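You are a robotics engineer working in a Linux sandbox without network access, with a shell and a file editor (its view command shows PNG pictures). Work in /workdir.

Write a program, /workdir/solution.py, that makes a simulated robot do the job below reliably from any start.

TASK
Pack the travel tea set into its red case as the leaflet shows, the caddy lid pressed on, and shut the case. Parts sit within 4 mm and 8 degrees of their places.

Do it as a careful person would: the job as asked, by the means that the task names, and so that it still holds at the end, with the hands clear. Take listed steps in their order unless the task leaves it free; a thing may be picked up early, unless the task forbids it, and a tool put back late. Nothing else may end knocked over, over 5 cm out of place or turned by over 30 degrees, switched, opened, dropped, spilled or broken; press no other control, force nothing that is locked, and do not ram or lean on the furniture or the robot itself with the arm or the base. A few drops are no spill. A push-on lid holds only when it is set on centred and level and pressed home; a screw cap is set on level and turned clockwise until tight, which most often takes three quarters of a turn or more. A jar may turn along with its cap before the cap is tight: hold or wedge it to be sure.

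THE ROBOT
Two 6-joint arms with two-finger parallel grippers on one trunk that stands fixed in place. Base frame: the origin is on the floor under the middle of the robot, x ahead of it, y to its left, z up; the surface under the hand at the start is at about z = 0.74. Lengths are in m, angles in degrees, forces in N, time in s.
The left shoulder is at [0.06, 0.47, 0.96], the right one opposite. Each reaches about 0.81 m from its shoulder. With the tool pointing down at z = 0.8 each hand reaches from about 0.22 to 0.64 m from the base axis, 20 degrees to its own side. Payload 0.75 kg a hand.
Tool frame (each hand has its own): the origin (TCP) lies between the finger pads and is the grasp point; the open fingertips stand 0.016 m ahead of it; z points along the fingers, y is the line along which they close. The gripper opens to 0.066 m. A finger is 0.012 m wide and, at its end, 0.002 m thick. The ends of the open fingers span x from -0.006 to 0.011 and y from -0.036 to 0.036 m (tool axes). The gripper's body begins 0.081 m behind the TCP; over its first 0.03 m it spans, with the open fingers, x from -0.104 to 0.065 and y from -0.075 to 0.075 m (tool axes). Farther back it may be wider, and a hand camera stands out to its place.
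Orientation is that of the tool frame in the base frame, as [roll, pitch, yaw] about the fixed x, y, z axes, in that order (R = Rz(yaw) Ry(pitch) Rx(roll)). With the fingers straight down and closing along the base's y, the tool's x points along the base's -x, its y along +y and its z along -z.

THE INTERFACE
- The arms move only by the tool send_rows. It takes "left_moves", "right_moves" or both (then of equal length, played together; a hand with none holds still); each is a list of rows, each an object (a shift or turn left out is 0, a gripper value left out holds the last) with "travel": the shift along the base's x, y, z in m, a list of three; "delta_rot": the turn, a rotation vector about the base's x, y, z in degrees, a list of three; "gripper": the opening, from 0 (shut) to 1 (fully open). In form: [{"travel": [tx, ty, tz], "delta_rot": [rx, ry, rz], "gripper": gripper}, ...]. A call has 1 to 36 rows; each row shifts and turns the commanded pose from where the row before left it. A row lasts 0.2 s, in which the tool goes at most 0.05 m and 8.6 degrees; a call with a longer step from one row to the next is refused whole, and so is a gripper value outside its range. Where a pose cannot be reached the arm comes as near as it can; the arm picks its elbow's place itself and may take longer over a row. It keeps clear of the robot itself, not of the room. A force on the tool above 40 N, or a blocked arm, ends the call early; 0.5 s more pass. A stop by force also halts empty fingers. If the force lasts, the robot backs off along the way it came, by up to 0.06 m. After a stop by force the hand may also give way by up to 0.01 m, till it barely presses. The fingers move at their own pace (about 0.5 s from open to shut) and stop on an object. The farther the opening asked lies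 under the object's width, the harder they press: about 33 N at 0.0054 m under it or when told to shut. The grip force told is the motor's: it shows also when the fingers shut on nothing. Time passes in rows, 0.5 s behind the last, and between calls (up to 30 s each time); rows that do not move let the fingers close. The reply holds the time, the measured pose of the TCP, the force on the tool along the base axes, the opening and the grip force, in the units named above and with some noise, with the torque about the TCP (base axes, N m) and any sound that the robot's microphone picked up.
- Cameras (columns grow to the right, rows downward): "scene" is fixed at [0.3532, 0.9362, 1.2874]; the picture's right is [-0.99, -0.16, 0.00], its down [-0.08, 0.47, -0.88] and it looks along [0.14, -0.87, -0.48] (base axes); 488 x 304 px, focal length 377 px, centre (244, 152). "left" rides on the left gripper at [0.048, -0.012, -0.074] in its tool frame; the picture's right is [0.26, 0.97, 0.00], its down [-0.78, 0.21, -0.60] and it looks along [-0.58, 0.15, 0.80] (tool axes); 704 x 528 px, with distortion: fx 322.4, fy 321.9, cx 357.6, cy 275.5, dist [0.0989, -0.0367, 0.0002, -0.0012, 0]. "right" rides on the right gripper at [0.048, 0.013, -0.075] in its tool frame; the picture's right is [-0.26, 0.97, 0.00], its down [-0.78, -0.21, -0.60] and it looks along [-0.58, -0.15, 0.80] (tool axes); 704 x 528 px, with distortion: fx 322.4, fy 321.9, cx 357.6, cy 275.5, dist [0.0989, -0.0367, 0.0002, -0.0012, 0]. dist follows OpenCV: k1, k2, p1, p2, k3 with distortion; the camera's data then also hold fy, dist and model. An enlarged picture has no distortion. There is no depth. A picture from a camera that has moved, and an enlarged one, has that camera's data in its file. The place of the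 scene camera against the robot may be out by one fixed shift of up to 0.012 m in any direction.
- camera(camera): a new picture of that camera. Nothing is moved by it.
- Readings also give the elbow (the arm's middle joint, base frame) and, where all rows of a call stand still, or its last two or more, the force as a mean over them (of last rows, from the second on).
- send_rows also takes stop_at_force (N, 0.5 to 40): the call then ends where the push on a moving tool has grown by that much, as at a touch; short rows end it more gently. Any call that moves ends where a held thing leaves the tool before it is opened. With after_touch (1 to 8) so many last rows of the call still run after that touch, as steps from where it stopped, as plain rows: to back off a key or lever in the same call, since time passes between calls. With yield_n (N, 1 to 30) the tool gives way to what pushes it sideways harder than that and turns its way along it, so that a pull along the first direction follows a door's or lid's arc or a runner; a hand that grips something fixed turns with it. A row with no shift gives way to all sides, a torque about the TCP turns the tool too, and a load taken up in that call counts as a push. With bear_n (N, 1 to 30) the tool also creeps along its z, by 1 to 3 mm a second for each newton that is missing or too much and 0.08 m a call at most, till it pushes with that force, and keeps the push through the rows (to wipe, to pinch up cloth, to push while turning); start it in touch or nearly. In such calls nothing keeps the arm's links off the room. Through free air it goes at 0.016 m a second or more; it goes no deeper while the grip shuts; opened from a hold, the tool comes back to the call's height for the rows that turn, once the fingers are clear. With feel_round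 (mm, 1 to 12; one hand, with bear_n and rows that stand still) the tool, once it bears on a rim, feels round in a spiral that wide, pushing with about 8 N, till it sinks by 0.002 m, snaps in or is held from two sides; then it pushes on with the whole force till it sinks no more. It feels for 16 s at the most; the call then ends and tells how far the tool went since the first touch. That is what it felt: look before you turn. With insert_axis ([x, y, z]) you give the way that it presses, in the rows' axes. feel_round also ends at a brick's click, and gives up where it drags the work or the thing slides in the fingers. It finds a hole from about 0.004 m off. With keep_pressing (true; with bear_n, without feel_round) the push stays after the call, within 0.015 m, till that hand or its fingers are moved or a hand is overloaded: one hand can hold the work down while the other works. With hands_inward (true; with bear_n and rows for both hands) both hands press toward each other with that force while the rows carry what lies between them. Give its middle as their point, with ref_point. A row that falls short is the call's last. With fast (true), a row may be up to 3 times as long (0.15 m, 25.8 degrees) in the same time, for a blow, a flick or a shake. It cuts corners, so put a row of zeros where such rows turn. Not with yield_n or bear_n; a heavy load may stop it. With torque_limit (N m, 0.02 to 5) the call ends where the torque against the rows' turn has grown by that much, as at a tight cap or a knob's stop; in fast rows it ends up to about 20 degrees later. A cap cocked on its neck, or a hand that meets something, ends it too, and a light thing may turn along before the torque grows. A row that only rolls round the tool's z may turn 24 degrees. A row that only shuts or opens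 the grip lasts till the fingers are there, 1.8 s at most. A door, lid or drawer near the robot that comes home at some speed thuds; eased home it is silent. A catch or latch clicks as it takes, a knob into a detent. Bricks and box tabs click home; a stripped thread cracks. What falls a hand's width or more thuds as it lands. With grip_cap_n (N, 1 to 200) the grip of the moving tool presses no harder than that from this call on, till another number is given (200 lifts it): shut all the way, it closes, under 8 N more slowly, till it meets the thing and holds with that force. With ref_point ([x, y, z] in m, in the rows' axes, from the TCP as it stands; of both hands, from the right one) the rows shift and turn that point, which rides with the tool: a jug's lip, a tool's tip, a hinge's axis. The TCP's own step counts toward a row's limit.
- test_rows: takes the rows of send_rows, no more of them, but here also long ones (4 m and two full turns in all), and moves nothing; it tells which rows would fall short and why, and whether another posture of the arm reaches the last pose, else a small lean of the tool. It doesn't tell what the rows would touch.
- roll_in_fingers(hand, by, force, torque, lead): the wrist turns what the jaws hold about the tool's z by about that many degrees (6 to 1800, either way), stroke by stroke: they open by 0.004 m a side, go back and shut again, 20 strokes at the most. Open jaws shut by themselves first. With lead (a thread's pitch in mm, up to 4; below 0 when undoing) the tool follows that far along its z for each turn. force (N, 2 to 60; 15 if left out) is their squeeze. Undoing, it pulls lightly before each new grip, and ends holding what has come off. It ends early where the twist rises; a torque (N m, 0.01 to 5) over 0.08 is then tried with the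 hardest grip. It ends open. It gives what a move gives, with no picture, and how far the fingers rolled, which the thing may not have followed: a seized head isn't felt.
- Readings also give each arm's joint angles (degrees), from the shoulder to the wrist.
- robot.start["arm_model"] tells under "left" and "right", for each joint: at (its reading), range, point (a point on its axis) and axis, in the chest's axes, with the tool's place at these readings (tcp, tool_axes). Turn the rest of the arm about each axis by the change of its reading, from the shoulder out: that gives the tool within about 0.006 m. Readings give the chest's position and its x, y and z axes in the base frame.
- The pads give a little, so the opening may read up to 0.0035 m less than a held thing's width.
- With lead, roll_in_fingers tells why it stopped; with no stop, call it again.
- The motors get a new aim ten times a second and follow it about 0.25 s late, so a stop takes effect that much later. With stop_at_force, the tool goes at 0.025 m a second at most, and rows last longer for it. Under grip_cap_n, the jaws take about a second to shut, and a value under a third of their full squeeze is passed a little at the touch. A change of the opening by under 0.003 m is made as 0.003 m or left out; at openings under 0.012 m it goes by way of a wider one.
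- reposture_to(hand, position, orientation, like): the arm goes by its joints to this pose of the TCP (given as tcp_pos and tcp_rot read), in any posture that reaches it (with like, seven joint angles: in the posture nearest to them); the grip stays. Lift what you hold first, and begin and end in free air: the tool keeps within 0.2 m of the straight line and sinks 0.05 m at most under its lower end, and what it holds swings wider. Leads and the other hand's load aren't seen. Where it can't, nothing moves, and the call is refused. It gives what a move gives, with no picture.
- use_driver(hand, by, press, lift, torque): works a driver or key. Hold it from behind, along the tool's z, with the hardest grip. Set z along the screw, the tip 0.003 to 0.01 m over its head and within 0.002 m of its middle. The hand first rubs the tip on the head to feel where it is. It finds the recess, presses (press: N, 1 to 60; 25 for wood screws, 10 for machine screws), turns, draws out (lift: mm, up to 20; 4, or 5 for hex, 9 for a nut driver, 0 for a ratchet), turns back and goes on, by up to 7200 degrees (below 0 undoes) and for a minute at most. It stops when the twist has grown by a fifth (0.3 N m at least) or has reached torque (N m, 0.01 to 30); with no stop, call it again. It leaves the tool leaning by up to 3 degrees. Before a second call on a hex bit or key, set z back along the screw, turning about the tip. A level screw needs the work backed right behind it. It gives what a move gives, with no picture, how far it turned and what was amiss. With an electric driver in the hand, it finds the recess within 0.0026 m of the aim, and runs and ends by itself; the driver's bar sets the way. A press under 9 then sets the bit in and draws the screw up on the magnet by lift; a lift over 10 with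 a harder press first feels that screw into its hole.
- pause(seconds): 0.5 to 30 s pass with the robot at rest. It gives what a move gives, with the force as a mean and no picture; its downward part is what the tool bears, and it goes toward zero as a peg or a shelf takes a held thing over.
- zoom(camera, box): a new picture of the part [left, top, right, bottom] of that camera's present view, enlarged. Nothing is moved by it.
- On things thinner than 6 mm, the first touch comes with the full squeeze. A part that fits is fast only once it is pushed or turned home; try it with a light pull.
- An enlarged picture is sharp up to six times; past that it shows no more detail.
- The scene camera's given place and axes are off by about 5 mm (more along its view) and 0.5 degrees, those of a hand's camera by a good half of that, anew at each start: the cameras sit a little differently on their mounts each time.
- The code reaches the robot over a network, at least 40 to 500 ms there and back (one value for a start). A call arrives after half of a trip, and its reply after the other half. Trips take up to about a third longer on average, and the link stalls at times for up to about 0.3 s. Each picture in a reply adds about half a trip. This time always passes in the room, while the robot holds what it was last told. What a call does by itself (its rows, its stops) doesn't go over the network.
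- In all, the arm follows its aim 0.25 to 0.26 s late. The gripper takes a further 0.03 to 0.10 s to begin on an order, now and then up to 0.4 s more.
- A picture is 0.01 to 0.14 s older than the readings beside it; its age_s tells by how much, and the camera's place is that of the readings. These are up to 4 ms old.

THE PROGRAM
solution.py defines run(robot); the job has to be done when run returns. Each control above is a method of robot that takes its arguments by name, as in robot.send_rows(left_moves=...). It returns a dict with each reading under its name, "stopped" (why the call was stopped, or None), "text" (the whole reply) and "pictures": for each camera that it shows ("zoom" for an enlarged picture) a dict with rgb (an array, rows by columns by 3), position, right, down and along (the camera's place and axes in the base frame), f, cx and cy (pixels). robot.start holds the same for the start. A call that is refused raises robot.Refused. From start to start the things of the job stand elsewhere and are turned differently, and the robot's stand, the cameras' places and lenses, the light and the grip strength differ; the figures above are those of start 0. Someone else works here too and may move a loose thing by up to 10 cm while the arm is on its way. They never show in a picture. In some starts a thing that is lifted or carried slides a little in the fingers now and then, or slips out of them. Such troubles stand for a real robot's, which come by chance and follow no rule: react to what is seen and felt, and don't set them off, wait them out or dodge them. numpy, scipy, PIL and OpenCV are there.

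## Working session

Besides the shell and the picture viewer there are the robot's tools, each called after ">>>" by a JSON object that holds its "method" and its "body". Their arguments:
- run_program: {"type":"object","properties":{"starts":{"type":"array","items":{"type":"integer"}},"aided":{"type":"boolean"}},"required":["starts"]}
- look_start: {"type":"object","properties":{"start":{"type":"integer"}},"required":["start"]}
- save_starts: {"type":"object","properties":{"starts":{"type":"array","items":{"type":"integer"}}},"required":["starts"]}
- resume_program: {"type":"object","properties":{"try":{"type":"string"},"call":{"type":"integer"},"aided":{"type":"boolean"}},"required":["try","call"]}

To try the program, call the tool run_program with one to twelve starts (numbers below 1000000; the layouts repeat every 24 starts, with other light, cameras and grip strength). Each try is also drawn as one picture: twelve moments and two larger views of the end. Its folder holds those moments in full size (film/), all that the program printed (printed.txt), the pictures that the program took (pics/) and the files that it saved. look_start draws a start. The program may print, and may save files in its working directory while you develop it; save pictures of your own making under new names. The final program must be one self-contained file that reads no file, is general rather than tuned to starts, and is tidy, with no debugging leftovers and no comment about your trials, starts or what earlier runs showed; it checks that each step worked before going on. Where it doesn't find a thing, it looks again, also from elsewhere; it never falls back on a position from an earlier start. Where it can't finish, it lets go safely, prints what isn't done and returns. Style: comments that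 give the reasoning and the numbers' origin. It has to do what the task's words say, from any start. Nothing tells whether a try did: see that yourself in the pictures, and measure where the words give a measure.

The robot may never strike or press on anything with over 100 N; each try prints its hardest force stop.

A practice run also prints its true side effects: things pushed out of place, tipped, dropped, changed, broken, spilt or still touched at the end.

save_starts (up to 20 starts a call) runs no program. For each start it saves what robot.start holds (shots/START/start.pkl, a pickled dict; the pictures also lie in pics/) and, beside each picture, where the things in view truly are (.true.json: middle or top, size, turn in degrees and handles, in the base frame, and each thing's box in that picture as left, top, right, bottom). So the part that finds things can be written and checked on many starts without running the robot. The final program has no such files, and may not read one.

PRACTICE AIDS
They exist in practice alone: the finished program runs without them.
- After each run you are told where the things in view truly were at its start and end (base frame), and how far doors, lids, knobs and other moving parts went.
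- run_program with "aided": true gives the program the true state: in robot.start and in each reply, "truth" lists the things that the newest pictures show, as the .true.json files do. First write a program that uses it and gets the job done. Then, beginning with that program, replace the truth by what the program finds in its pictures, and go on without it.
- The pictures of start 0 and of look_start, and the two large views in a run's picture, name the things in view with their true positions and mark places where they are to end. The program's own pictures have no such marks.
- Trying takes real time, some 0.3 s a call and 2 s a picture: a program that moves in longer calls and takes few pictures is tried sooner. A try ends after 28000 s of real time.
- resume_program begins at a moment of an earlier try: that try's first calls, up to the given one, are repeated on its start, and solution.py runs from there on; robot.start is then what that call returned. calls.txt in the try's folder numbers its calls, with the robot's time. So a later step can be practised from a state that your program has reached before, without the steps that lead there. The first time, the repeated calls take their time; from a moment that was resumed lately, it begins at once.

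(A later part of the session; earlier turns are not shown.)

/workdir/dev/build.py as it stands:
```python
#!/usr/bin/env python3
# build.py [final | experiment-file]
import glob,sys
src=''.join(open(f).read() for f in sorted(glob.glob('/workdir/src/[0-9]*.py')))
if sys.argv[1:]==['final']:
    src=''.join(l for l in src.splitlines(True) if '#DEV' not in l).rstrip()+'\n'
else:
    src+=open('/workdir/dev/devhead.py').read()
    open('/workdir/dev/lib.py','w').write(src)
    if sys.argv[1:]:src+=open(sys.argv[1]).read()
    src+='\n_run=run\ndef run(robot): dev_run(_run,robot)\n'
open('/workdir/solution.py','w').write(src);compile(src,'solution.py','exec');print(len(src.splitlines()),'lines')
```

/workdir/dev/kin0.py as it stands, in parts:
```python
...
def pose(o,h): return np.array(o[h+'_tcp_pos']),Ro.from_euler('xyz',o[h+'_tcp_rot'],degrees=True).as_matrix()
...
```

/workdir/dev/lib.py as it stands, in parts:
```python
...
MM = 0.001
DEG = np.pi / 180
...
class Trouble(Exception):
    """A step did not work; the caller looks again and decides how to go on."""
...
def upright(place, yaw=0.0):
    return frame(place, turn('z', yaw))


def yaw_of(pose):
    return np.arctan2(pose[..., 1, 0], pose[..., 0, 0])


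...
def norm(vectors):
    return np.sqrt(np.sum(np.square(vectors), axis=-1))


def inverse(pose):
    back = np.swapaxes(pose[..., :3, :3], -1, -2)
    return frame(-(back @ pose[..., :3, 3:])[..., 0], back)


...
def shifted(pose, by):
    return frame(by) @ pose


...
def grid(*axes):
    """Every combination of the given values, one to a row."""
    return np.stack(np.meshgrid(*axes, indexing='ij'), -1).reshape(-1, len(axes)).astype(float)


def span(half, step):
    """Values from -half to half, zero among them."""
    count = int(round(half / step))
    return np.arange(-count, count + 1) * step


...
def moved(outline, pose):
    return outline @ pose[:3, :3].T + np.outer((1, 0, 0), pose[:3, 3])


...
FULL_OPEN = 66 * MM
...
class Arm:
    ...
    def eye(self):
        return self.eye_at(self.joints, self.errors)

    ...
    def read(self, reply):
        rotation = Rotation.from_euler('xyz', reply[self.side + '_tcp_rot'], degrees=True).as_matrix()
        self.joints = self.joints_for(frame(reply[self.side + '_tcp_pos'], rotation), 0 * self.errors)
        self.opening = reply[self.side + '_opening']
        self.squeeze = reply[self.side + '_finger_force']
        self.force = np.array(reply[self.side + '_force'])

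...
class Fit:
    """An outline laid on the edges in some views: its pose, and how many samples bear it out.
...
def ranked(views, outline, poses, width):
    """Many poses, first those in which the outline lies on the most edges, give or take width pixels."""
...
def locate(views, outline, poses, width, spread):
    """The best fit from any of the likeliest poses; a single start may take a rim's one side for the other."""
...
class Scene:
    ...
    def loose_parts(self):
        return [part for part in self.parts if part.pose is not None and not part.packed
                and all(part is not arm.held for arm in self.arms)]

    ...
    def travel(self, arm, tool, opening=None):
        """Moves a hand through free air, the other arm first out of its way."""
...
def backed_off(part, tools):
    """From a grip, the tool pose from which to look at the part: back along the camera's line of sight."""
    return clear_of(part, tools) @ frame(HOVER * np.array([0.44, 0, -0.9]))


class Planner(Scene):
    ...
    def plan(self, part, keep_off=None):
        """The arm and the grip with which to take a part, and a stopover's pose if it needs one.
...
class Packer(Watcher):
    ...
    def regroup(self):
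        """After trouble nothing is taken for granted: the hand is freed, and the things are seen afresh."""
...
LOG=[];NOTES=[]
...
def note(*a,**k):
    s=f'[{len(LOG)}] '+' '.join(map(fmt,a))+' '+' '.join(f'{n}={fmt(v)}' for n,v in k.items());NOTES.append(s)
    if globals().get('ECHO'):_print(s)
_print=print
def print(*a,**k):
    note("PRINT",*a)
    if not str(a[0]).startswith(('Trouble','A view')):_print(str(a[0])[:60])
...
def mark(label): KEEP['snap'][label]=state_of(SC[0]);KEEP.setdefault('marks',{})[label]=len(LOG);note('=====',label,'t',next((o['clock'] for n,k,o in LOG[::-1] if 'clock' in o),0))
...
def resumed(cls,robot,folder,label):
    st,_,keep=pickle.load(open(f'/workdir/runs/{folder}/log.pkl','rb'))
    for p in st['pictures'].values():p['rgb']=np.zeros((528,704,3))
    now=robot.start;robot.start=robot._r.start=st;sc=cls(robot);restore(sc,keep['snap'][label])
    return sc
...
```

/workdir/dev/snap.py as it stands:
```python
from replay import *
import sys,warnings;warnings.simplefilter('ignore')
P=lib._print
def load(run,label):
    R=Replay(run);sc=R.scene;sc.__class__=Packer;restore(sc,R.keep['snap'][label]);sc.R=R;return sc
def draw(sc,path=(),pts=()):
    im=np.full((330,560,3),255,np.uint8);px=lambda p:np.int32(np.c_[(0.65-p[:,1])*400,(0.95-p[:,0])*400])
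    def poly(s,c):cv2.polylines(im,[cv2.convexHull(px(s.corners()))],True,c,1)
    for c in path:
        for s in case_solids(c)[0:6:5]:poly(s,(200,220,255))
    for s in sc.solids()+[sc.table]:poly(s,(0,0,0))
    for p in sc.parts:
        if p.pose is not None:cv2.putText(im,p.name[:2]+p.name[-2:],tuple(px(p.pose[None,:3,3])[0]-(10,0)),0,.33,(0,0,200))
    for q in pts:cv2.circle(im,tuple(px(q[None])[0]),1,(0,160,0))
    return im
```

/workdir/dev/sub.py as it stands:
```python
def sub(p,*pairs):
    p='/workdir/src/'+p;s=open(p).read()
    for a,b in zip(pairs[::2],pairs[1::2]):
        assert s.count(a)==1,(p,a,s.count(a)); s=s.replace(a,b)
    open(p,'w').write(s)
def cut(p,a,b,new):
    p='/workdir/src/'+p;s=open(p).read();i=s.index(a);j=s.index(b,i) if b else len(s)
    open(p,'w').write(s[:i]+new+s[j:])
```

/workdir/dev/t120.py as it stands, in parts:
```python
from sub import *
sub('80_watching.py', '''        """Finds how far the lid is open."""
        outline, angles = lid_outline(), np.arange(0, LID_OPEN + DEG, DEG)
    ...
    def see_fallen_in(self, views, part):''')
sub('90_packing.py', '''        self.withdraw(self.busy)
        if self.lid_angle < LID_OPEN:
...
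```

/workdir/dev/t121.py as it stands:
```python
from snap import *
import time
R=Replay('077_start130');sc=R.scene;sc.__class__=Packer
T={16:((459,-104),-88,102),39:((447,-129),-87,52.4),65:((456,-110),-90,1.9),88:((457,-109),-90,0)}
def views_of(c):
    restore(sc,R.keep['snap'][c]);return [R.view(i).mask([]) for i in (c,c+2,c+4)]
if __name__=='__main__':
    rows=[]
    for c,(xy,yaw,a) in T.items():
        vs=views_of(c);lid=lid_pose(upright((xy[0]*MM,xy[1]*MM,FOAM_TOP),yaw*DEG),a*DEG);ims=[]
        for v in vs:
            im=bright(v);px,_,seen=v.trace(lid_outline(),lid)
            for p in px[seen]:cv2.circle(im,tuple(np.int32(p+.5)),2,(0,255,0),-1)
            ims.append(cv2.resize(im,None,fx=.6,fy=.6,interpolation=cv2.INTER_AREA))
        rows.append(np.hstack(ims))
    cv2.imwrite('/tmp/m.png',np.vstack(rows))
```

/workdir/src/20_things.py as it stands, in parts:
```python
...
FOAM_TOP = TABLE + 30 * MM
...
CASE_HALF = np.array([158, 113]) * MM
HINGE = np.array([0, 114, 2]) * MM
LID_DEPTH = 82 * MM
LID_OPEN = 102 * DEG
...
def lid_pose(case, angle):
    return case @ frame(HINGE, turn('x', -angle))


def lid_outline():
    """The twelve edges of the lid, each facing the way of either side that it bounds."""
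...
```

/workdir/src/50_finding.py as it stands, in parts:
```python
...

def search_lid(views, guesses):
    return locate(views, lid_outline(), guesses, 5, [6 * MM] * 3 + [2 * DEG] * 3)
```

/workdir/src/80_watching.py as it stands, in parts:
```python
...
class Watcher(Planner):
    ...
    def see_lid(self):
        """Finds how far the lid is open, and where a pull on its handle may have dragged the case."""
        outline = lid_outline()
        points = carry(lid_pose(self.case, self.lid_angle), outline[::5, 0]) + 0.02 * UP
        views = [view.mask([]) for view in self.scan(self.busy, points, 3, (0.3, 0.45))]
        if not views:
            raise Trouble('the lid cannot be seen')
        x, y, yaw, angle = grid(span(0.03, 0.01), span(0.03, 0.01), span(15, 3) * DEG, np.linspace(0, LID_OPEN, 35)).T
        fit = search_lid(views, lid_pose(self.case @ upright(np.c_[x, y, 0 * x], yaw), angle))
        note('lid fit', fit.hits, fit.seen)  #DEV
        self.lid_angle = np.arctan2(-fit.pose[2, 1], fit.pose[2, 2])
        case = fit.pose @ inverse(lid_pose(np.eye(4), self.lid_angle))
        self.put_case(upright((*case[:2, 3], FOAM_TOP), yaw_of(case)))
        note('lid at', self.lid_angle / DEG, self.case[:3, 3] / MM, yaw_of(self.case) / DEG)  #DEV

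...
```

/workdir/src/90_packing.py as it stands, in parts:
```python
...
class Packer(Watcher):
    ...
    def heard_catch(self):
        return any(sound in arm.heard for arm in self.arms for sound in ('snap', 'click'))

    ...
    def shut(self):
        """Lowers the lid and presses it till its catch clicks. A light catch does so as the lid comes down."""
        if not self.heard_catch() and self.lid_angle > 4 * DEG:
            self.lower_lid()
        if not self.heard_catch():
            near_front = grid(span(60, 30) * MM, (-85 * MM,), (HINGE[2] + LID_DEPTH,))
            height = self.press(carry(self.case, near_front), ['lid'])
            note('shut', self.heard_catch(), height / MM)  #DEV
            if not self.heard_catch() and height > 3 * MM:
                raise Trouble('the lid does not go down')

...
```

View /tmp/m.png

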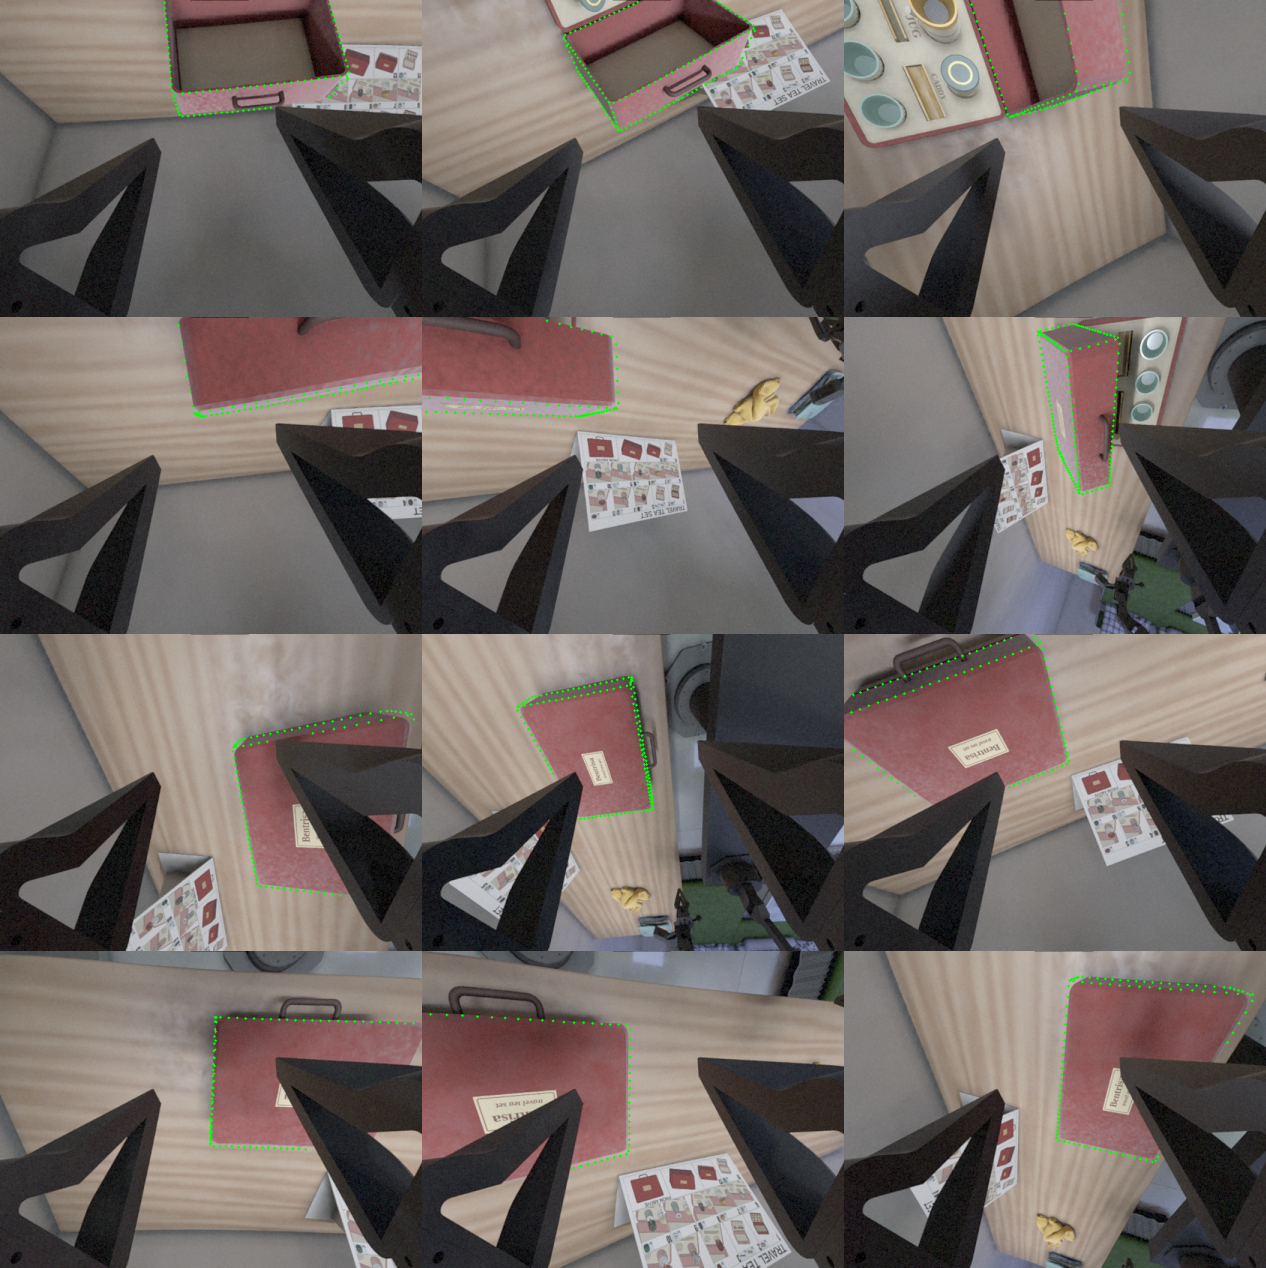

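```bash
cd /workdir && cat > dev/t122.py <<'EOF'
from t121 import *
def search(views,guesses,n,inset,reaches):
    half = np.r_[CASE_HALF, LID_DEPTH / 2]
    outline=lid_outline();mid=np.array([0,-HINGE[1],half[2]])
    outline[:,0]=mid+(outline[:,0]-mid)*(half-inset)/half
    fits=[]
    for lid in ranked(views,outline[::2],guesses,5)[:n]:
        hinge=upright(lid[:3,3],yaw_of(lid))
        fit=Fit(views,moved(outline,inverse(hinge)@lid),hinge,[6*MM,6*MM,.3*MM,2*DEG,.05*DEG,2*DEG],reaches)
        fits.append((fit.hits,fit.share,fit.pose@inverse(hinge)@lid))
    return max(fits,key=lambda f:f[0])
rng=np.random.default_rng(1)
x,y,yaw,angle=grid(span(0.03,0.01),span(0.03,0.01),span(15,3)*DEG,np.linspace(0,LID_OPEN,35)).T
for c,(xy,yw,a) in T.items():
    vs=views_of(c);case=upright((xy[0]*MM,xy[1]*MM,FOAM_TOP),yw*DEG)
    for inset in (0,1.2*MM):
        out=[]
        rng=np.random.default_rng(1)
        for k in range(5):
            g=case@upright((*rng.uniform(-.025,.025,2),0),rng.uniform(-12,12)*DEG)
            h,s,p=search(vs,lid_pose(g@upright(np.c_[x,y,0*x],yaw),angle),10,inset,(7,5,3,2))
            an=np.arctan2(-p[2,1],p[2,2]);cs=p@inverse(lid_pose(np.eye(4),an));o=inverse(case)@cs
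            out.append('%.2f %+.0f %+.0f %+.1f a%+.1f'%(s,*o[:2,3]/MM,yaw_of(o)/DEG,an/DEG-a))
        P(c,inset,' | '.join(out))
EOF
cd dev && python3 t122.py
```

```text
16 0 0.65 -0 +1 +0.0 a-0.4 | 0.66 -0 +1 -0.0 a-0.4 | 0.66 -0 +1 -0.0 a-0.4 | 0.66 -0 +1 +0.0 a-0.4 | 0.65 -0 +1 -0.0 a-0.4
16 0.0012 0.61 +1 -0 -0.1 a+0.1 | 0.68 +1 -4 -0.1 a+1.2 | 0.67 +1 -4 -0.1 a+1.2 | 0.62 +1 -0 -0.1 a+0.1 | 0.62 +1 -0 -0.1 a+0.1
39 0 0.64 +4 -2 +0.3 a+0.0 | 0.63 +4 -2 +0.2 a+0.0 | 0.63 +4 -2 +0.3 a+0.0 | 0.64 +4 -2 +0.3 a+0.0 | 0.65 +4 -2 +0.3 a+0.0
39 0.0012 0.69 +5 -1 +0.2 a+0.0 | 0.66 +5 -1 +0.2 a+0.0 | 0.66 +5 -1 +0.2 a+0.0 | 0.67 +5 -1 +0.2 a+0.0 | 0.69 +5 -1 +0.2 a-0.0
65 0 0.54 +0 +1 +0.2 a-0.6 | 0.55 +0 +1 +0.1 a-0.6 | 0.53 +0 +1 +0.2 a-0.6 | 0.54 +0 +1 +0.1 a-0.6 | 0.54 +0 +1 +0.2 a-0.6
65 0.0012 0.52 +1 -1 +0.2 a-0.3 | 0.51 +1 -1 +0.2 a-0.3 | 0.54 +2 -1 +0.2 a-0.3 | 0.53 +1 -1 +0.2 a-0.3 | 0.52 +1 -1 +0.2 a-0.3
88 0 0.47 +2 -12 +0.2 a+6.8 | 0.51 +2 -13 +0.2 a+7.3 | 0.49 +2 -13 +0.2 a+7.3 | 0.51 +2 -13 +0.2 a+7.3 | 0.51 +2 -13 +0.2 a+7.4
88 0.0012 0.51 +2 -4 +0.1 a+0.9 | 0.47 +3 -14 +0.2 a+7.6 | 0.48 +3 -14 +0.2 a+7.5 | 0.49 +3 -14 +0.2 a+7.5 | 0.49 +8 -4 +0.2 a+1.0
```

```bash
cd /workdir && cat > dev/t123.py <<'EOF'
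from sub import *
sub('50_finding.py', '''


def search_lid(views, guesses):
    return locate(views, lid_outline(), guesses, 5, [6 * MM] * 3 + [2 * DEG] * 3)
''', '\n')
sub('80_watching.py', '''        fit = search_lid(views, lid_pose(self.case @ upright(np.c_[x, y, 0 * x], yaw), angle))
        note('lid fit', fit.hits, fit.seen)  #DEV
        self.lid_angle = np.arctan2(-fit.pose[2, 1], fit.pose[2, 2])
''', '''        fit = locate(views, outline, lid_pose(self.case @ upright(np.c_[x, y, 0 * x], yaw), angle), 5,
                     [6 * MM] * 3 + [2 * DEG] * 3)
        note('lid fit', fit.hits, fit.seen)  #DEV
        if fit.share < 0.4:                 # its rounded edges bear out a half to three quarters
            raise Trouble('the lid cannot be made out')
        self.lid_angle = np.clip(np.arctan2(-fit.pose[2, 1], fit.pose[2, 2]), 0, LID_OPEN)
''')
sub('90_packing.py', '''        if not self.heard_catch() and self.lid_angle > 4 * DEG:
''', '''        if not self.heard_catch() and self.lid_angle > 10 * DEG:    # from there it sinks by its own weight
''')
EOF
cd dev && PYTHONPATH=. python3 t123.py; cd ..; tail -5 src/50_finding.py; diff -r keep/src_c src | head -150
```

```text
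        pivot, slants = frame(part.height / 2 * UP), (span(40, 10), span(4, 2), span(5, 2.5))
    else:
        pivot, slants = frame(part.rims[0][1] * UP), (span(30, 5), span(30, 5), np.zeros(1))
    moves = small_move(grid(*[span(4, 2) * MM] * 3, *[slant * DEG for slant in slants]))
    return locate(views, outline, guess @ pivot @ moves @ inverse(pivot), 2, [2 * MM] * 3 + [3 * DEG] * 3)
diff -r keep/src_c/20_things.py src/20_things.py
107a108
>         self.insertions = 0                 # how often it has been put into its seat
diff -r keep/src_c/80_watching.py src/80_watching.py
58,59c58,59
<         """Finds how far the lid is open."""
<         outline, angles = lid_outline(), np.arange(0, LID_OPEN + DEG, DEG)
---
>         """Finds how far the lid is open, and where a pull on its handle may have dragged the case."""
>         outline = lid_outline()
61c61
<         views = [view.mask([]) for view in self.scan(self.busy, points, 2, (0.25, 0.45))]
---
>         views = [view.mask([]) for view in self.scan(self.busy, points, 3, (0.3, 0.45))]
64,66c64,73
<         lid = inverse(self.case) @ ranked(views, outline, lid_pose(self.case, angles), 3)[0]
<         self.lid_angle = tilt_of(lid)
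<         note('lid at', self.lid_angle / DEG)  #DEV
---
>         x, y, yaw, angle = grid(span(0.03, 0.01), span(0.03, 0.01), span(15, 3) * DEG, np.linspace(0, LID_OPEN, 35)).T
>         fit = locate(views, outline, lid_pose(self.case @ upright(np.c_[x, y, 0 * x], yaw), angle), 5,
>                      [6 * MM] * 3 + [2 * DEG] * 3)
>         note('lid fit', fit.hits, fit.seen)  #DEV
>         if fit.share < 0.4:                 # its rounded edges bear out a half to three quarters
>             raise Trouble('the lid cannot be made out')
>         self.lid_angle = np.clip(np.arctan2(-fit.pose[2, 1], fit.pose[2, 2]), 0, LID_OPEN)
>         case = fit.pose @ inverse(lid_pose(np.eye(4), self.lid_angle))
>         self.put_case(upright((*case[:2, 3], FOAM_TOP), yaw_of(case)))
>         note('lid at', self.lid_angle / DEG, self.case[:3, 3] / MM, yaw_of(self.case) / DEG)  #DEV
174a182,190
> 
>     def look_over(self, place):
>         """Checks the loose parts round a place: one moved by up to 10 cm may have got in a hand's way there."""
>         near = [part for part in self.loose_parts() if norm((part.pose[:3, 3] - place)[:2]) < 0.18]
>         if near:
>             points = np.concatenate([carry(part.pose, part.outline[::12, 0]) for part in near])
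>             for view in self.scan(self.nearest_first(place)[0], points, 2, (0.18, 0.26)):
>                 with contextlib.suppress(Trouble):      # what has gone is noted as lost
>                     self.review(view)
diff -r keep/src_c/90_packing.py src/90_packing.py
12a13
>     lid_touched = False                     # whether the lid may be anything but wide open
49,51c50,55
<             arm.touch_down(arm.hold[:3, 3], stood[:3, 3])
<             self.let_go(arm)
<             part.pose = stood
---
>             if part.is_bar and self.supports(part, stood):      # unaimed, it would land on its slot's edge
>                 self.put_down(arm)
>             else:
>                 arm.touch_down(arm.hold[:3, 3], stood[:3, 3])
>                 self.let_go(arm)
>                 part.pose = stood
176c180,182
<             if self.insert(arm, seat, (1 + 0.7 * attempt) * MM):
---
>             # A bar that didn't sit after all has mostly come down short of its slot's end.
>             if self.insert(arm, seat, min(1 + 0.7 * attempt + 2 * part.insertions, 4.5) * MM):
>                 part.insertions += 1
396a403
>         self.lid_touched = True
407c414
<         arm.glide(arm.tool @ back)
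---
>         arm.settle(arm.tool @ back, 3 * MM)     # all the way, or fingers that shut later would catch the handle
410,411c417,418
<         if self.lid_angle > 4 * DEG:
<             self.listen_afresh()
---
>         """Lowers the lid and presses it till its catch clicks. A light catch does so as the lid comes down."""
>         if not self.heard_catch() and self.lid_angle > 10 * DEG:    # from there it sinks by its own weight
413,417c420,425
<         near_front = grid(span(60, 30) * MM, (-85 * MM,), (HINGE[2] + LID_DEPTH,))
<         height = self.press(carry(self.case, near_front), ['lid'])
<         note('shut', self.heard_catch(), height / MM)  #DEV
<         if not self.heard_catch() and height > 3 * MM:
<             raise Trouble('the lid does not go down')
---
>         if not self.heard_catch():
>             near_front = grid(span(60, 30) * MM, (-85 * MM,), (HINGE[2] + LID_DEPTH,))
>             height = self.press(carry(self.case, near_front), ['lid'])
>             note('shut', self.heard_catch(), height / MM)  #DEV
>             if not self.heard_catch() and height > 3 * MM:
>                 raise Trouble('the lid does not go down')
438a447
>         place = self.busy.place_of(PAD)
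440c449
<         if self.lid_angle < LID_OPEN:
---
>         if self.lid_touched:
443a453
>         self.look_over(place)
476a487
>         self.listen_afresh()
```

```bash
cd /workdir && cat > dev/x19.py <<'EOF'
def run(robot):
    sc=resumed(Packer,robot,'053_start130','pack basket')
    r=robot.pause(seconds=0.5)
    for a in sc.arms: a.read(r)
    by={p.name:p for p in sc.parts};basket=by['basket']
    for name,off in (('caddy',(-0.07,0.05,0)),('stopper',(0.02,0.09,0)),('cup 1',(0,0,0))):
        part=by[name];true=part.pose.copy()
        arm,grip,stop=sc.plan(basket)
        sc.travel(arm,backed_off(basket,basket.pose@grip),FULL_OPEN)
        part.pose=shifted(part.pose,off);before={p.name:p.pose.copy() for p in sc.loose_parts()};before[name]=true
        mark('moved '+name);n=len(LOG)
        sc.regroup()
        _print(name,len(LOG)-n,{p.name:((p.pose-before[p.name])[:3,3]/MM).round(1).tolist() for p in sc.loose_parts() if norm((p.pose-before[p.name])[:3,3])>0})
EOF
python3 dev/build.py dev/x19.py
```

```text
2846 lines
```

>>> {"method": "resume_program", "body": {"try": "053_start130", "call": 254}}

```text
start 130: the program ran to its end; ended at 616 s after 47 calls; force stops 0; side effects: none; picture: runs/078_start130/film.png
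truly, at the start (base frame, m): tea case middle [0.46, -0.11, 0.756], turned -90.0 degrees; clay teapot middle [0.334, -0.614, 0.769], turned 100.0 degrees; infuser basket middle [0.476, 0.128, 0.762], turned -157.0 degrees; teapot lid middle [0.342, -0.36, 0.752], turned 107.0 degrees; porcelain jug middle [0.359, 0.3, 0.774], turned 6.0 degrees; brass strainer middle [0.674, -0.421, 0.752], turned -5.0 degrees; small tea caddy middle [0.383, 0.114, 0.77], turned -179.0 degrees; caddy stopper middle [0.42, 0.21, 0.75], turned 178.0 degrees; small tea cup middle [0.62, 0.103, 0.758], turned -116.0 degrees; small tea cup middle [0.492, 0.304, 0.758], turned -101.0 degrees; small tea cup middle [0.471, -0.346, 0.758], turned -72.0 degrees; small tea cup middle [0.361, -0.497, 0.758], turned -67.0 degrees; bamboo tongs middle [0.635, 0.297, 0.748], turned 117.0 degrees; bamboo scoop middle [0.449, -0.522, 0.748], turned -50.0 degrees; caddy lid middle [0.562, -0.463, 0.756], turned 53.0 degrees; tea case lid middle [0.653, -0.11, 0.874], turned to 102.0 degrees (shut 0.0, open 102.0)
truly, at the end (base frame, m): tea case middle [0.458, -0.11, 0.756], turned -89.0 degrees; clay teapot middle [0.507, -0.011, 0.783], turned -89.0 degrees; infuser basket middle [0.476, 0.128, 0.762], turned -157.0 degrees; teapot lid middle [0.342, -0.36, 0.752], turned 107.0 degrees; porcelain jug middle [0.359, 0.3, 0.774], turned 6.0 degrees; brass strainer middle [0.674, -0.421, 0.752], turned -5.0 degrees; small tea caddy middle [0.383, 0.114, 0.77], turned -179.0 degrees; caddy stopper middle [0.42, 0.21, 0.75], turned 178.0 degrees; small tea cup middle [0.62, 0.103, 0.758], turned -116.0 degrees; small tea cup middle [0.492, 0.304, 0.758], turned -101.0 degrees; small tea cup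 middle [0.471, -0.346, 0.758], turned -72.0 degrees; small tea cup middle [0.361, -0.497, 0.758], turned -67.0 degrees; bamboo tongs middle [0.453, -0.052, 0.771], turned -89.0 degrees; bamboo scoop middle [0.457, -0.201, 0.771], turned 91.0 degrees; caddy lid middle [0.562, -0.463, 0.756], turned 53.0 degrees; tea case lid middle [0.651, -0.107, 0.874], turned to 102.0 degrees (shut 0.0, open 102.0)
truly, parts that move: tea case lid turns from 0 (shut) to 102 (open) degrees: 102 at the start, 102 to 102 on the way, 102 at the end
caddy 16 {'basket': [-0.1, -0.2, -0.7], 'caddy': [0.6, -0.1, -0.9], 'stopper': [0.2, -0.2, -1.2], 'cup 1': [0.9, 0.4, -0.4]}
stopper 16 {'basket': [-0.4, 0.1, -0.3], 'caddy': [-1.2, 0.0, -0.5], 'stopper': [-0.1, -0.2, -0.1]}
cup 1 10 {'basket': [0.3, -0.1, -0.2], 'caddy': [0.2, -0.2, -0.1], 'stopper': [-0.4, 0.3, -0.3], 'cup 1': [-0.8, -0.2, 0.2]}
```

```bash
cd /workdir && cp keep/solution_c.py solution.py; grep -v "low \|find " $(ls -d runs/*/ | sort | tail -1)notes.txt | cut -c1-120 | head -50
```

```text
[3] ===== moved caddy t 478.20 
[8]   see case 217/217 [0.1,0.1,-0.1,0.,-0.,-0.1] 
[13]   see basket 105/132 [0.3,-0.4,-0.7,0.,0.,0.2] 
[13]   see stopper 120/136 [0.2,-0.2,-1.2,0.,-0.,0.4] 
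[13]   see cup 1 69/96 [0.9,0.4,-0.4,0.,0.,0.4] 
[13]   see basket 90/114 [-0.4,0.2,-0.,0.,-0.,-0.] 
[13]   see caddy 8/146 [3.9,-7.4,-0.,0.,-0.,-0.] 
[13] hue 0.35 
[19] toppled caddy 204 0.32 [397.,85.42,739.22] 119.02 
[19] resting caddy 268 0.57 0.41 [-308.33,-128.97,-16.95] 0.12 
[19] taken caddy 0.35 
[20] ===== moved stopper t 544.10 
[25]   see case 228/228 [-0.3,-0.,0.3,-0.,0.,-0.] 
[30]   see basket 102/124 [0.5,-0.1,-0.5,-0.,-0.,-0.] 
[30]   see caddy 100/164 [0.1,-0.3,-0.7,0.1,0.,-0.2] 
[30]   see stopper 4/138 [3.3,3.6,-0.,0.,0.,-0.] 
[30] hue 0.21 
[30]   see basket 96/96 [-0.9,0.2,0.2,-0.,-0.,-0.] 
[30]   see caddy 107/156 [-1.3,0.2,0.2,0.,-0.,0.] 
[36] resting stopper 253 0.64 5.88 [-404.04,-92.69,-65.31] 0.03 
[36] taken stopper 0.60 
[37] ===== moved cup 1 t 592.80 
[42]   see case 243/246 [0.1,-0.2,-0.1,-0.,0.,-0.] 
[47]   see basket 102/120 [0.7,-0.3,-0.3,-0.,-0.,0.] 
[47]   see caddy 99/168 [0.9,-0.3,-0.4,0.,0.,-0.] 
[47]   see stopper 105/105 [-0.2,0.3,-0.2,0.,0.,0.] 
[47]   see cup 1 59/59 [-0.5,-0.1,0.4,0.,-0.,-0.] 
[47]   see basket 102/102 [-0.4,0.2,0.1,-0.,-0.,-0.] 
[47]   see caddy 113/163 [-0.7,0.1,0.3,0.,-0.,-0.] 
[47]   see stopper 128/129 [-0.2,-0.1,-0.1,0.,0.,0.] 
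[47]   see cup 1 95/96 [-0.3,-0.,-0.2,-0.,-0.,0.] 
[47] real 134.77 cpu 48.27 
```

```bash
cd /workdir && python3 dev/build.py final && awk 'length>120' solution.py | wc -l; grep -n "DEV\|note(\|shown(\|mark(\|TRACE" solution.py | head; python3 -m pyflakes solution.py 2>&1 | head; python3 - <<'EOF'
import ast,builtins,re
src=open('/workdir/solution.py').read();t=ast.parse(src)
defs=[n.name for n in ast.walk(t) if isinstance(n,(ast.FunctionDef,ast.ClassDef))]+[x.id for n in t.body if isinstance(n,ast.Assign) for tt in n.targets for x in ast.walk(tt) if isinstance(x,ast.Name)]
print('unused',[d for d in defs if len(re.findall(r'\b'+d+r'\b',src))<2])
stored={n.id for n in ast.walk(t) if isinstance(n,ast.Name) and isinstance(n.ctx,ast.Store)}|set(defs)|{a.arg for n in ast.walk(t) if isinstance(n,ast.arguments) for a in n.args+n.kwonlyargs+[n.vararg,n.kwarg] if a}|{(a.asname or a.name) for n in ast.walk(t) if isinstance(n,(ast.Import,ast.ImportFrom)) for a in n.names}|{n.name for n in ast.walk(t) if isinstance(n,ast.ExceptHandler)}
print('undefined',{n.id for n in ast.walk(t) if isinstance(n,ast.Name) and n.id not in stored and not hasattr(builtins,n.id)})
EOF
cp solution.py keep/solution_d.py; rm -rf keep/src_d; cp -r src keep/src_d; md5sum solution.py
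```

```text
2725 lines
0
python3.13: No module named pyflakes
unused []
undefined set()
5c892e2a44e989a6a7406064ea955088  solution.py
```

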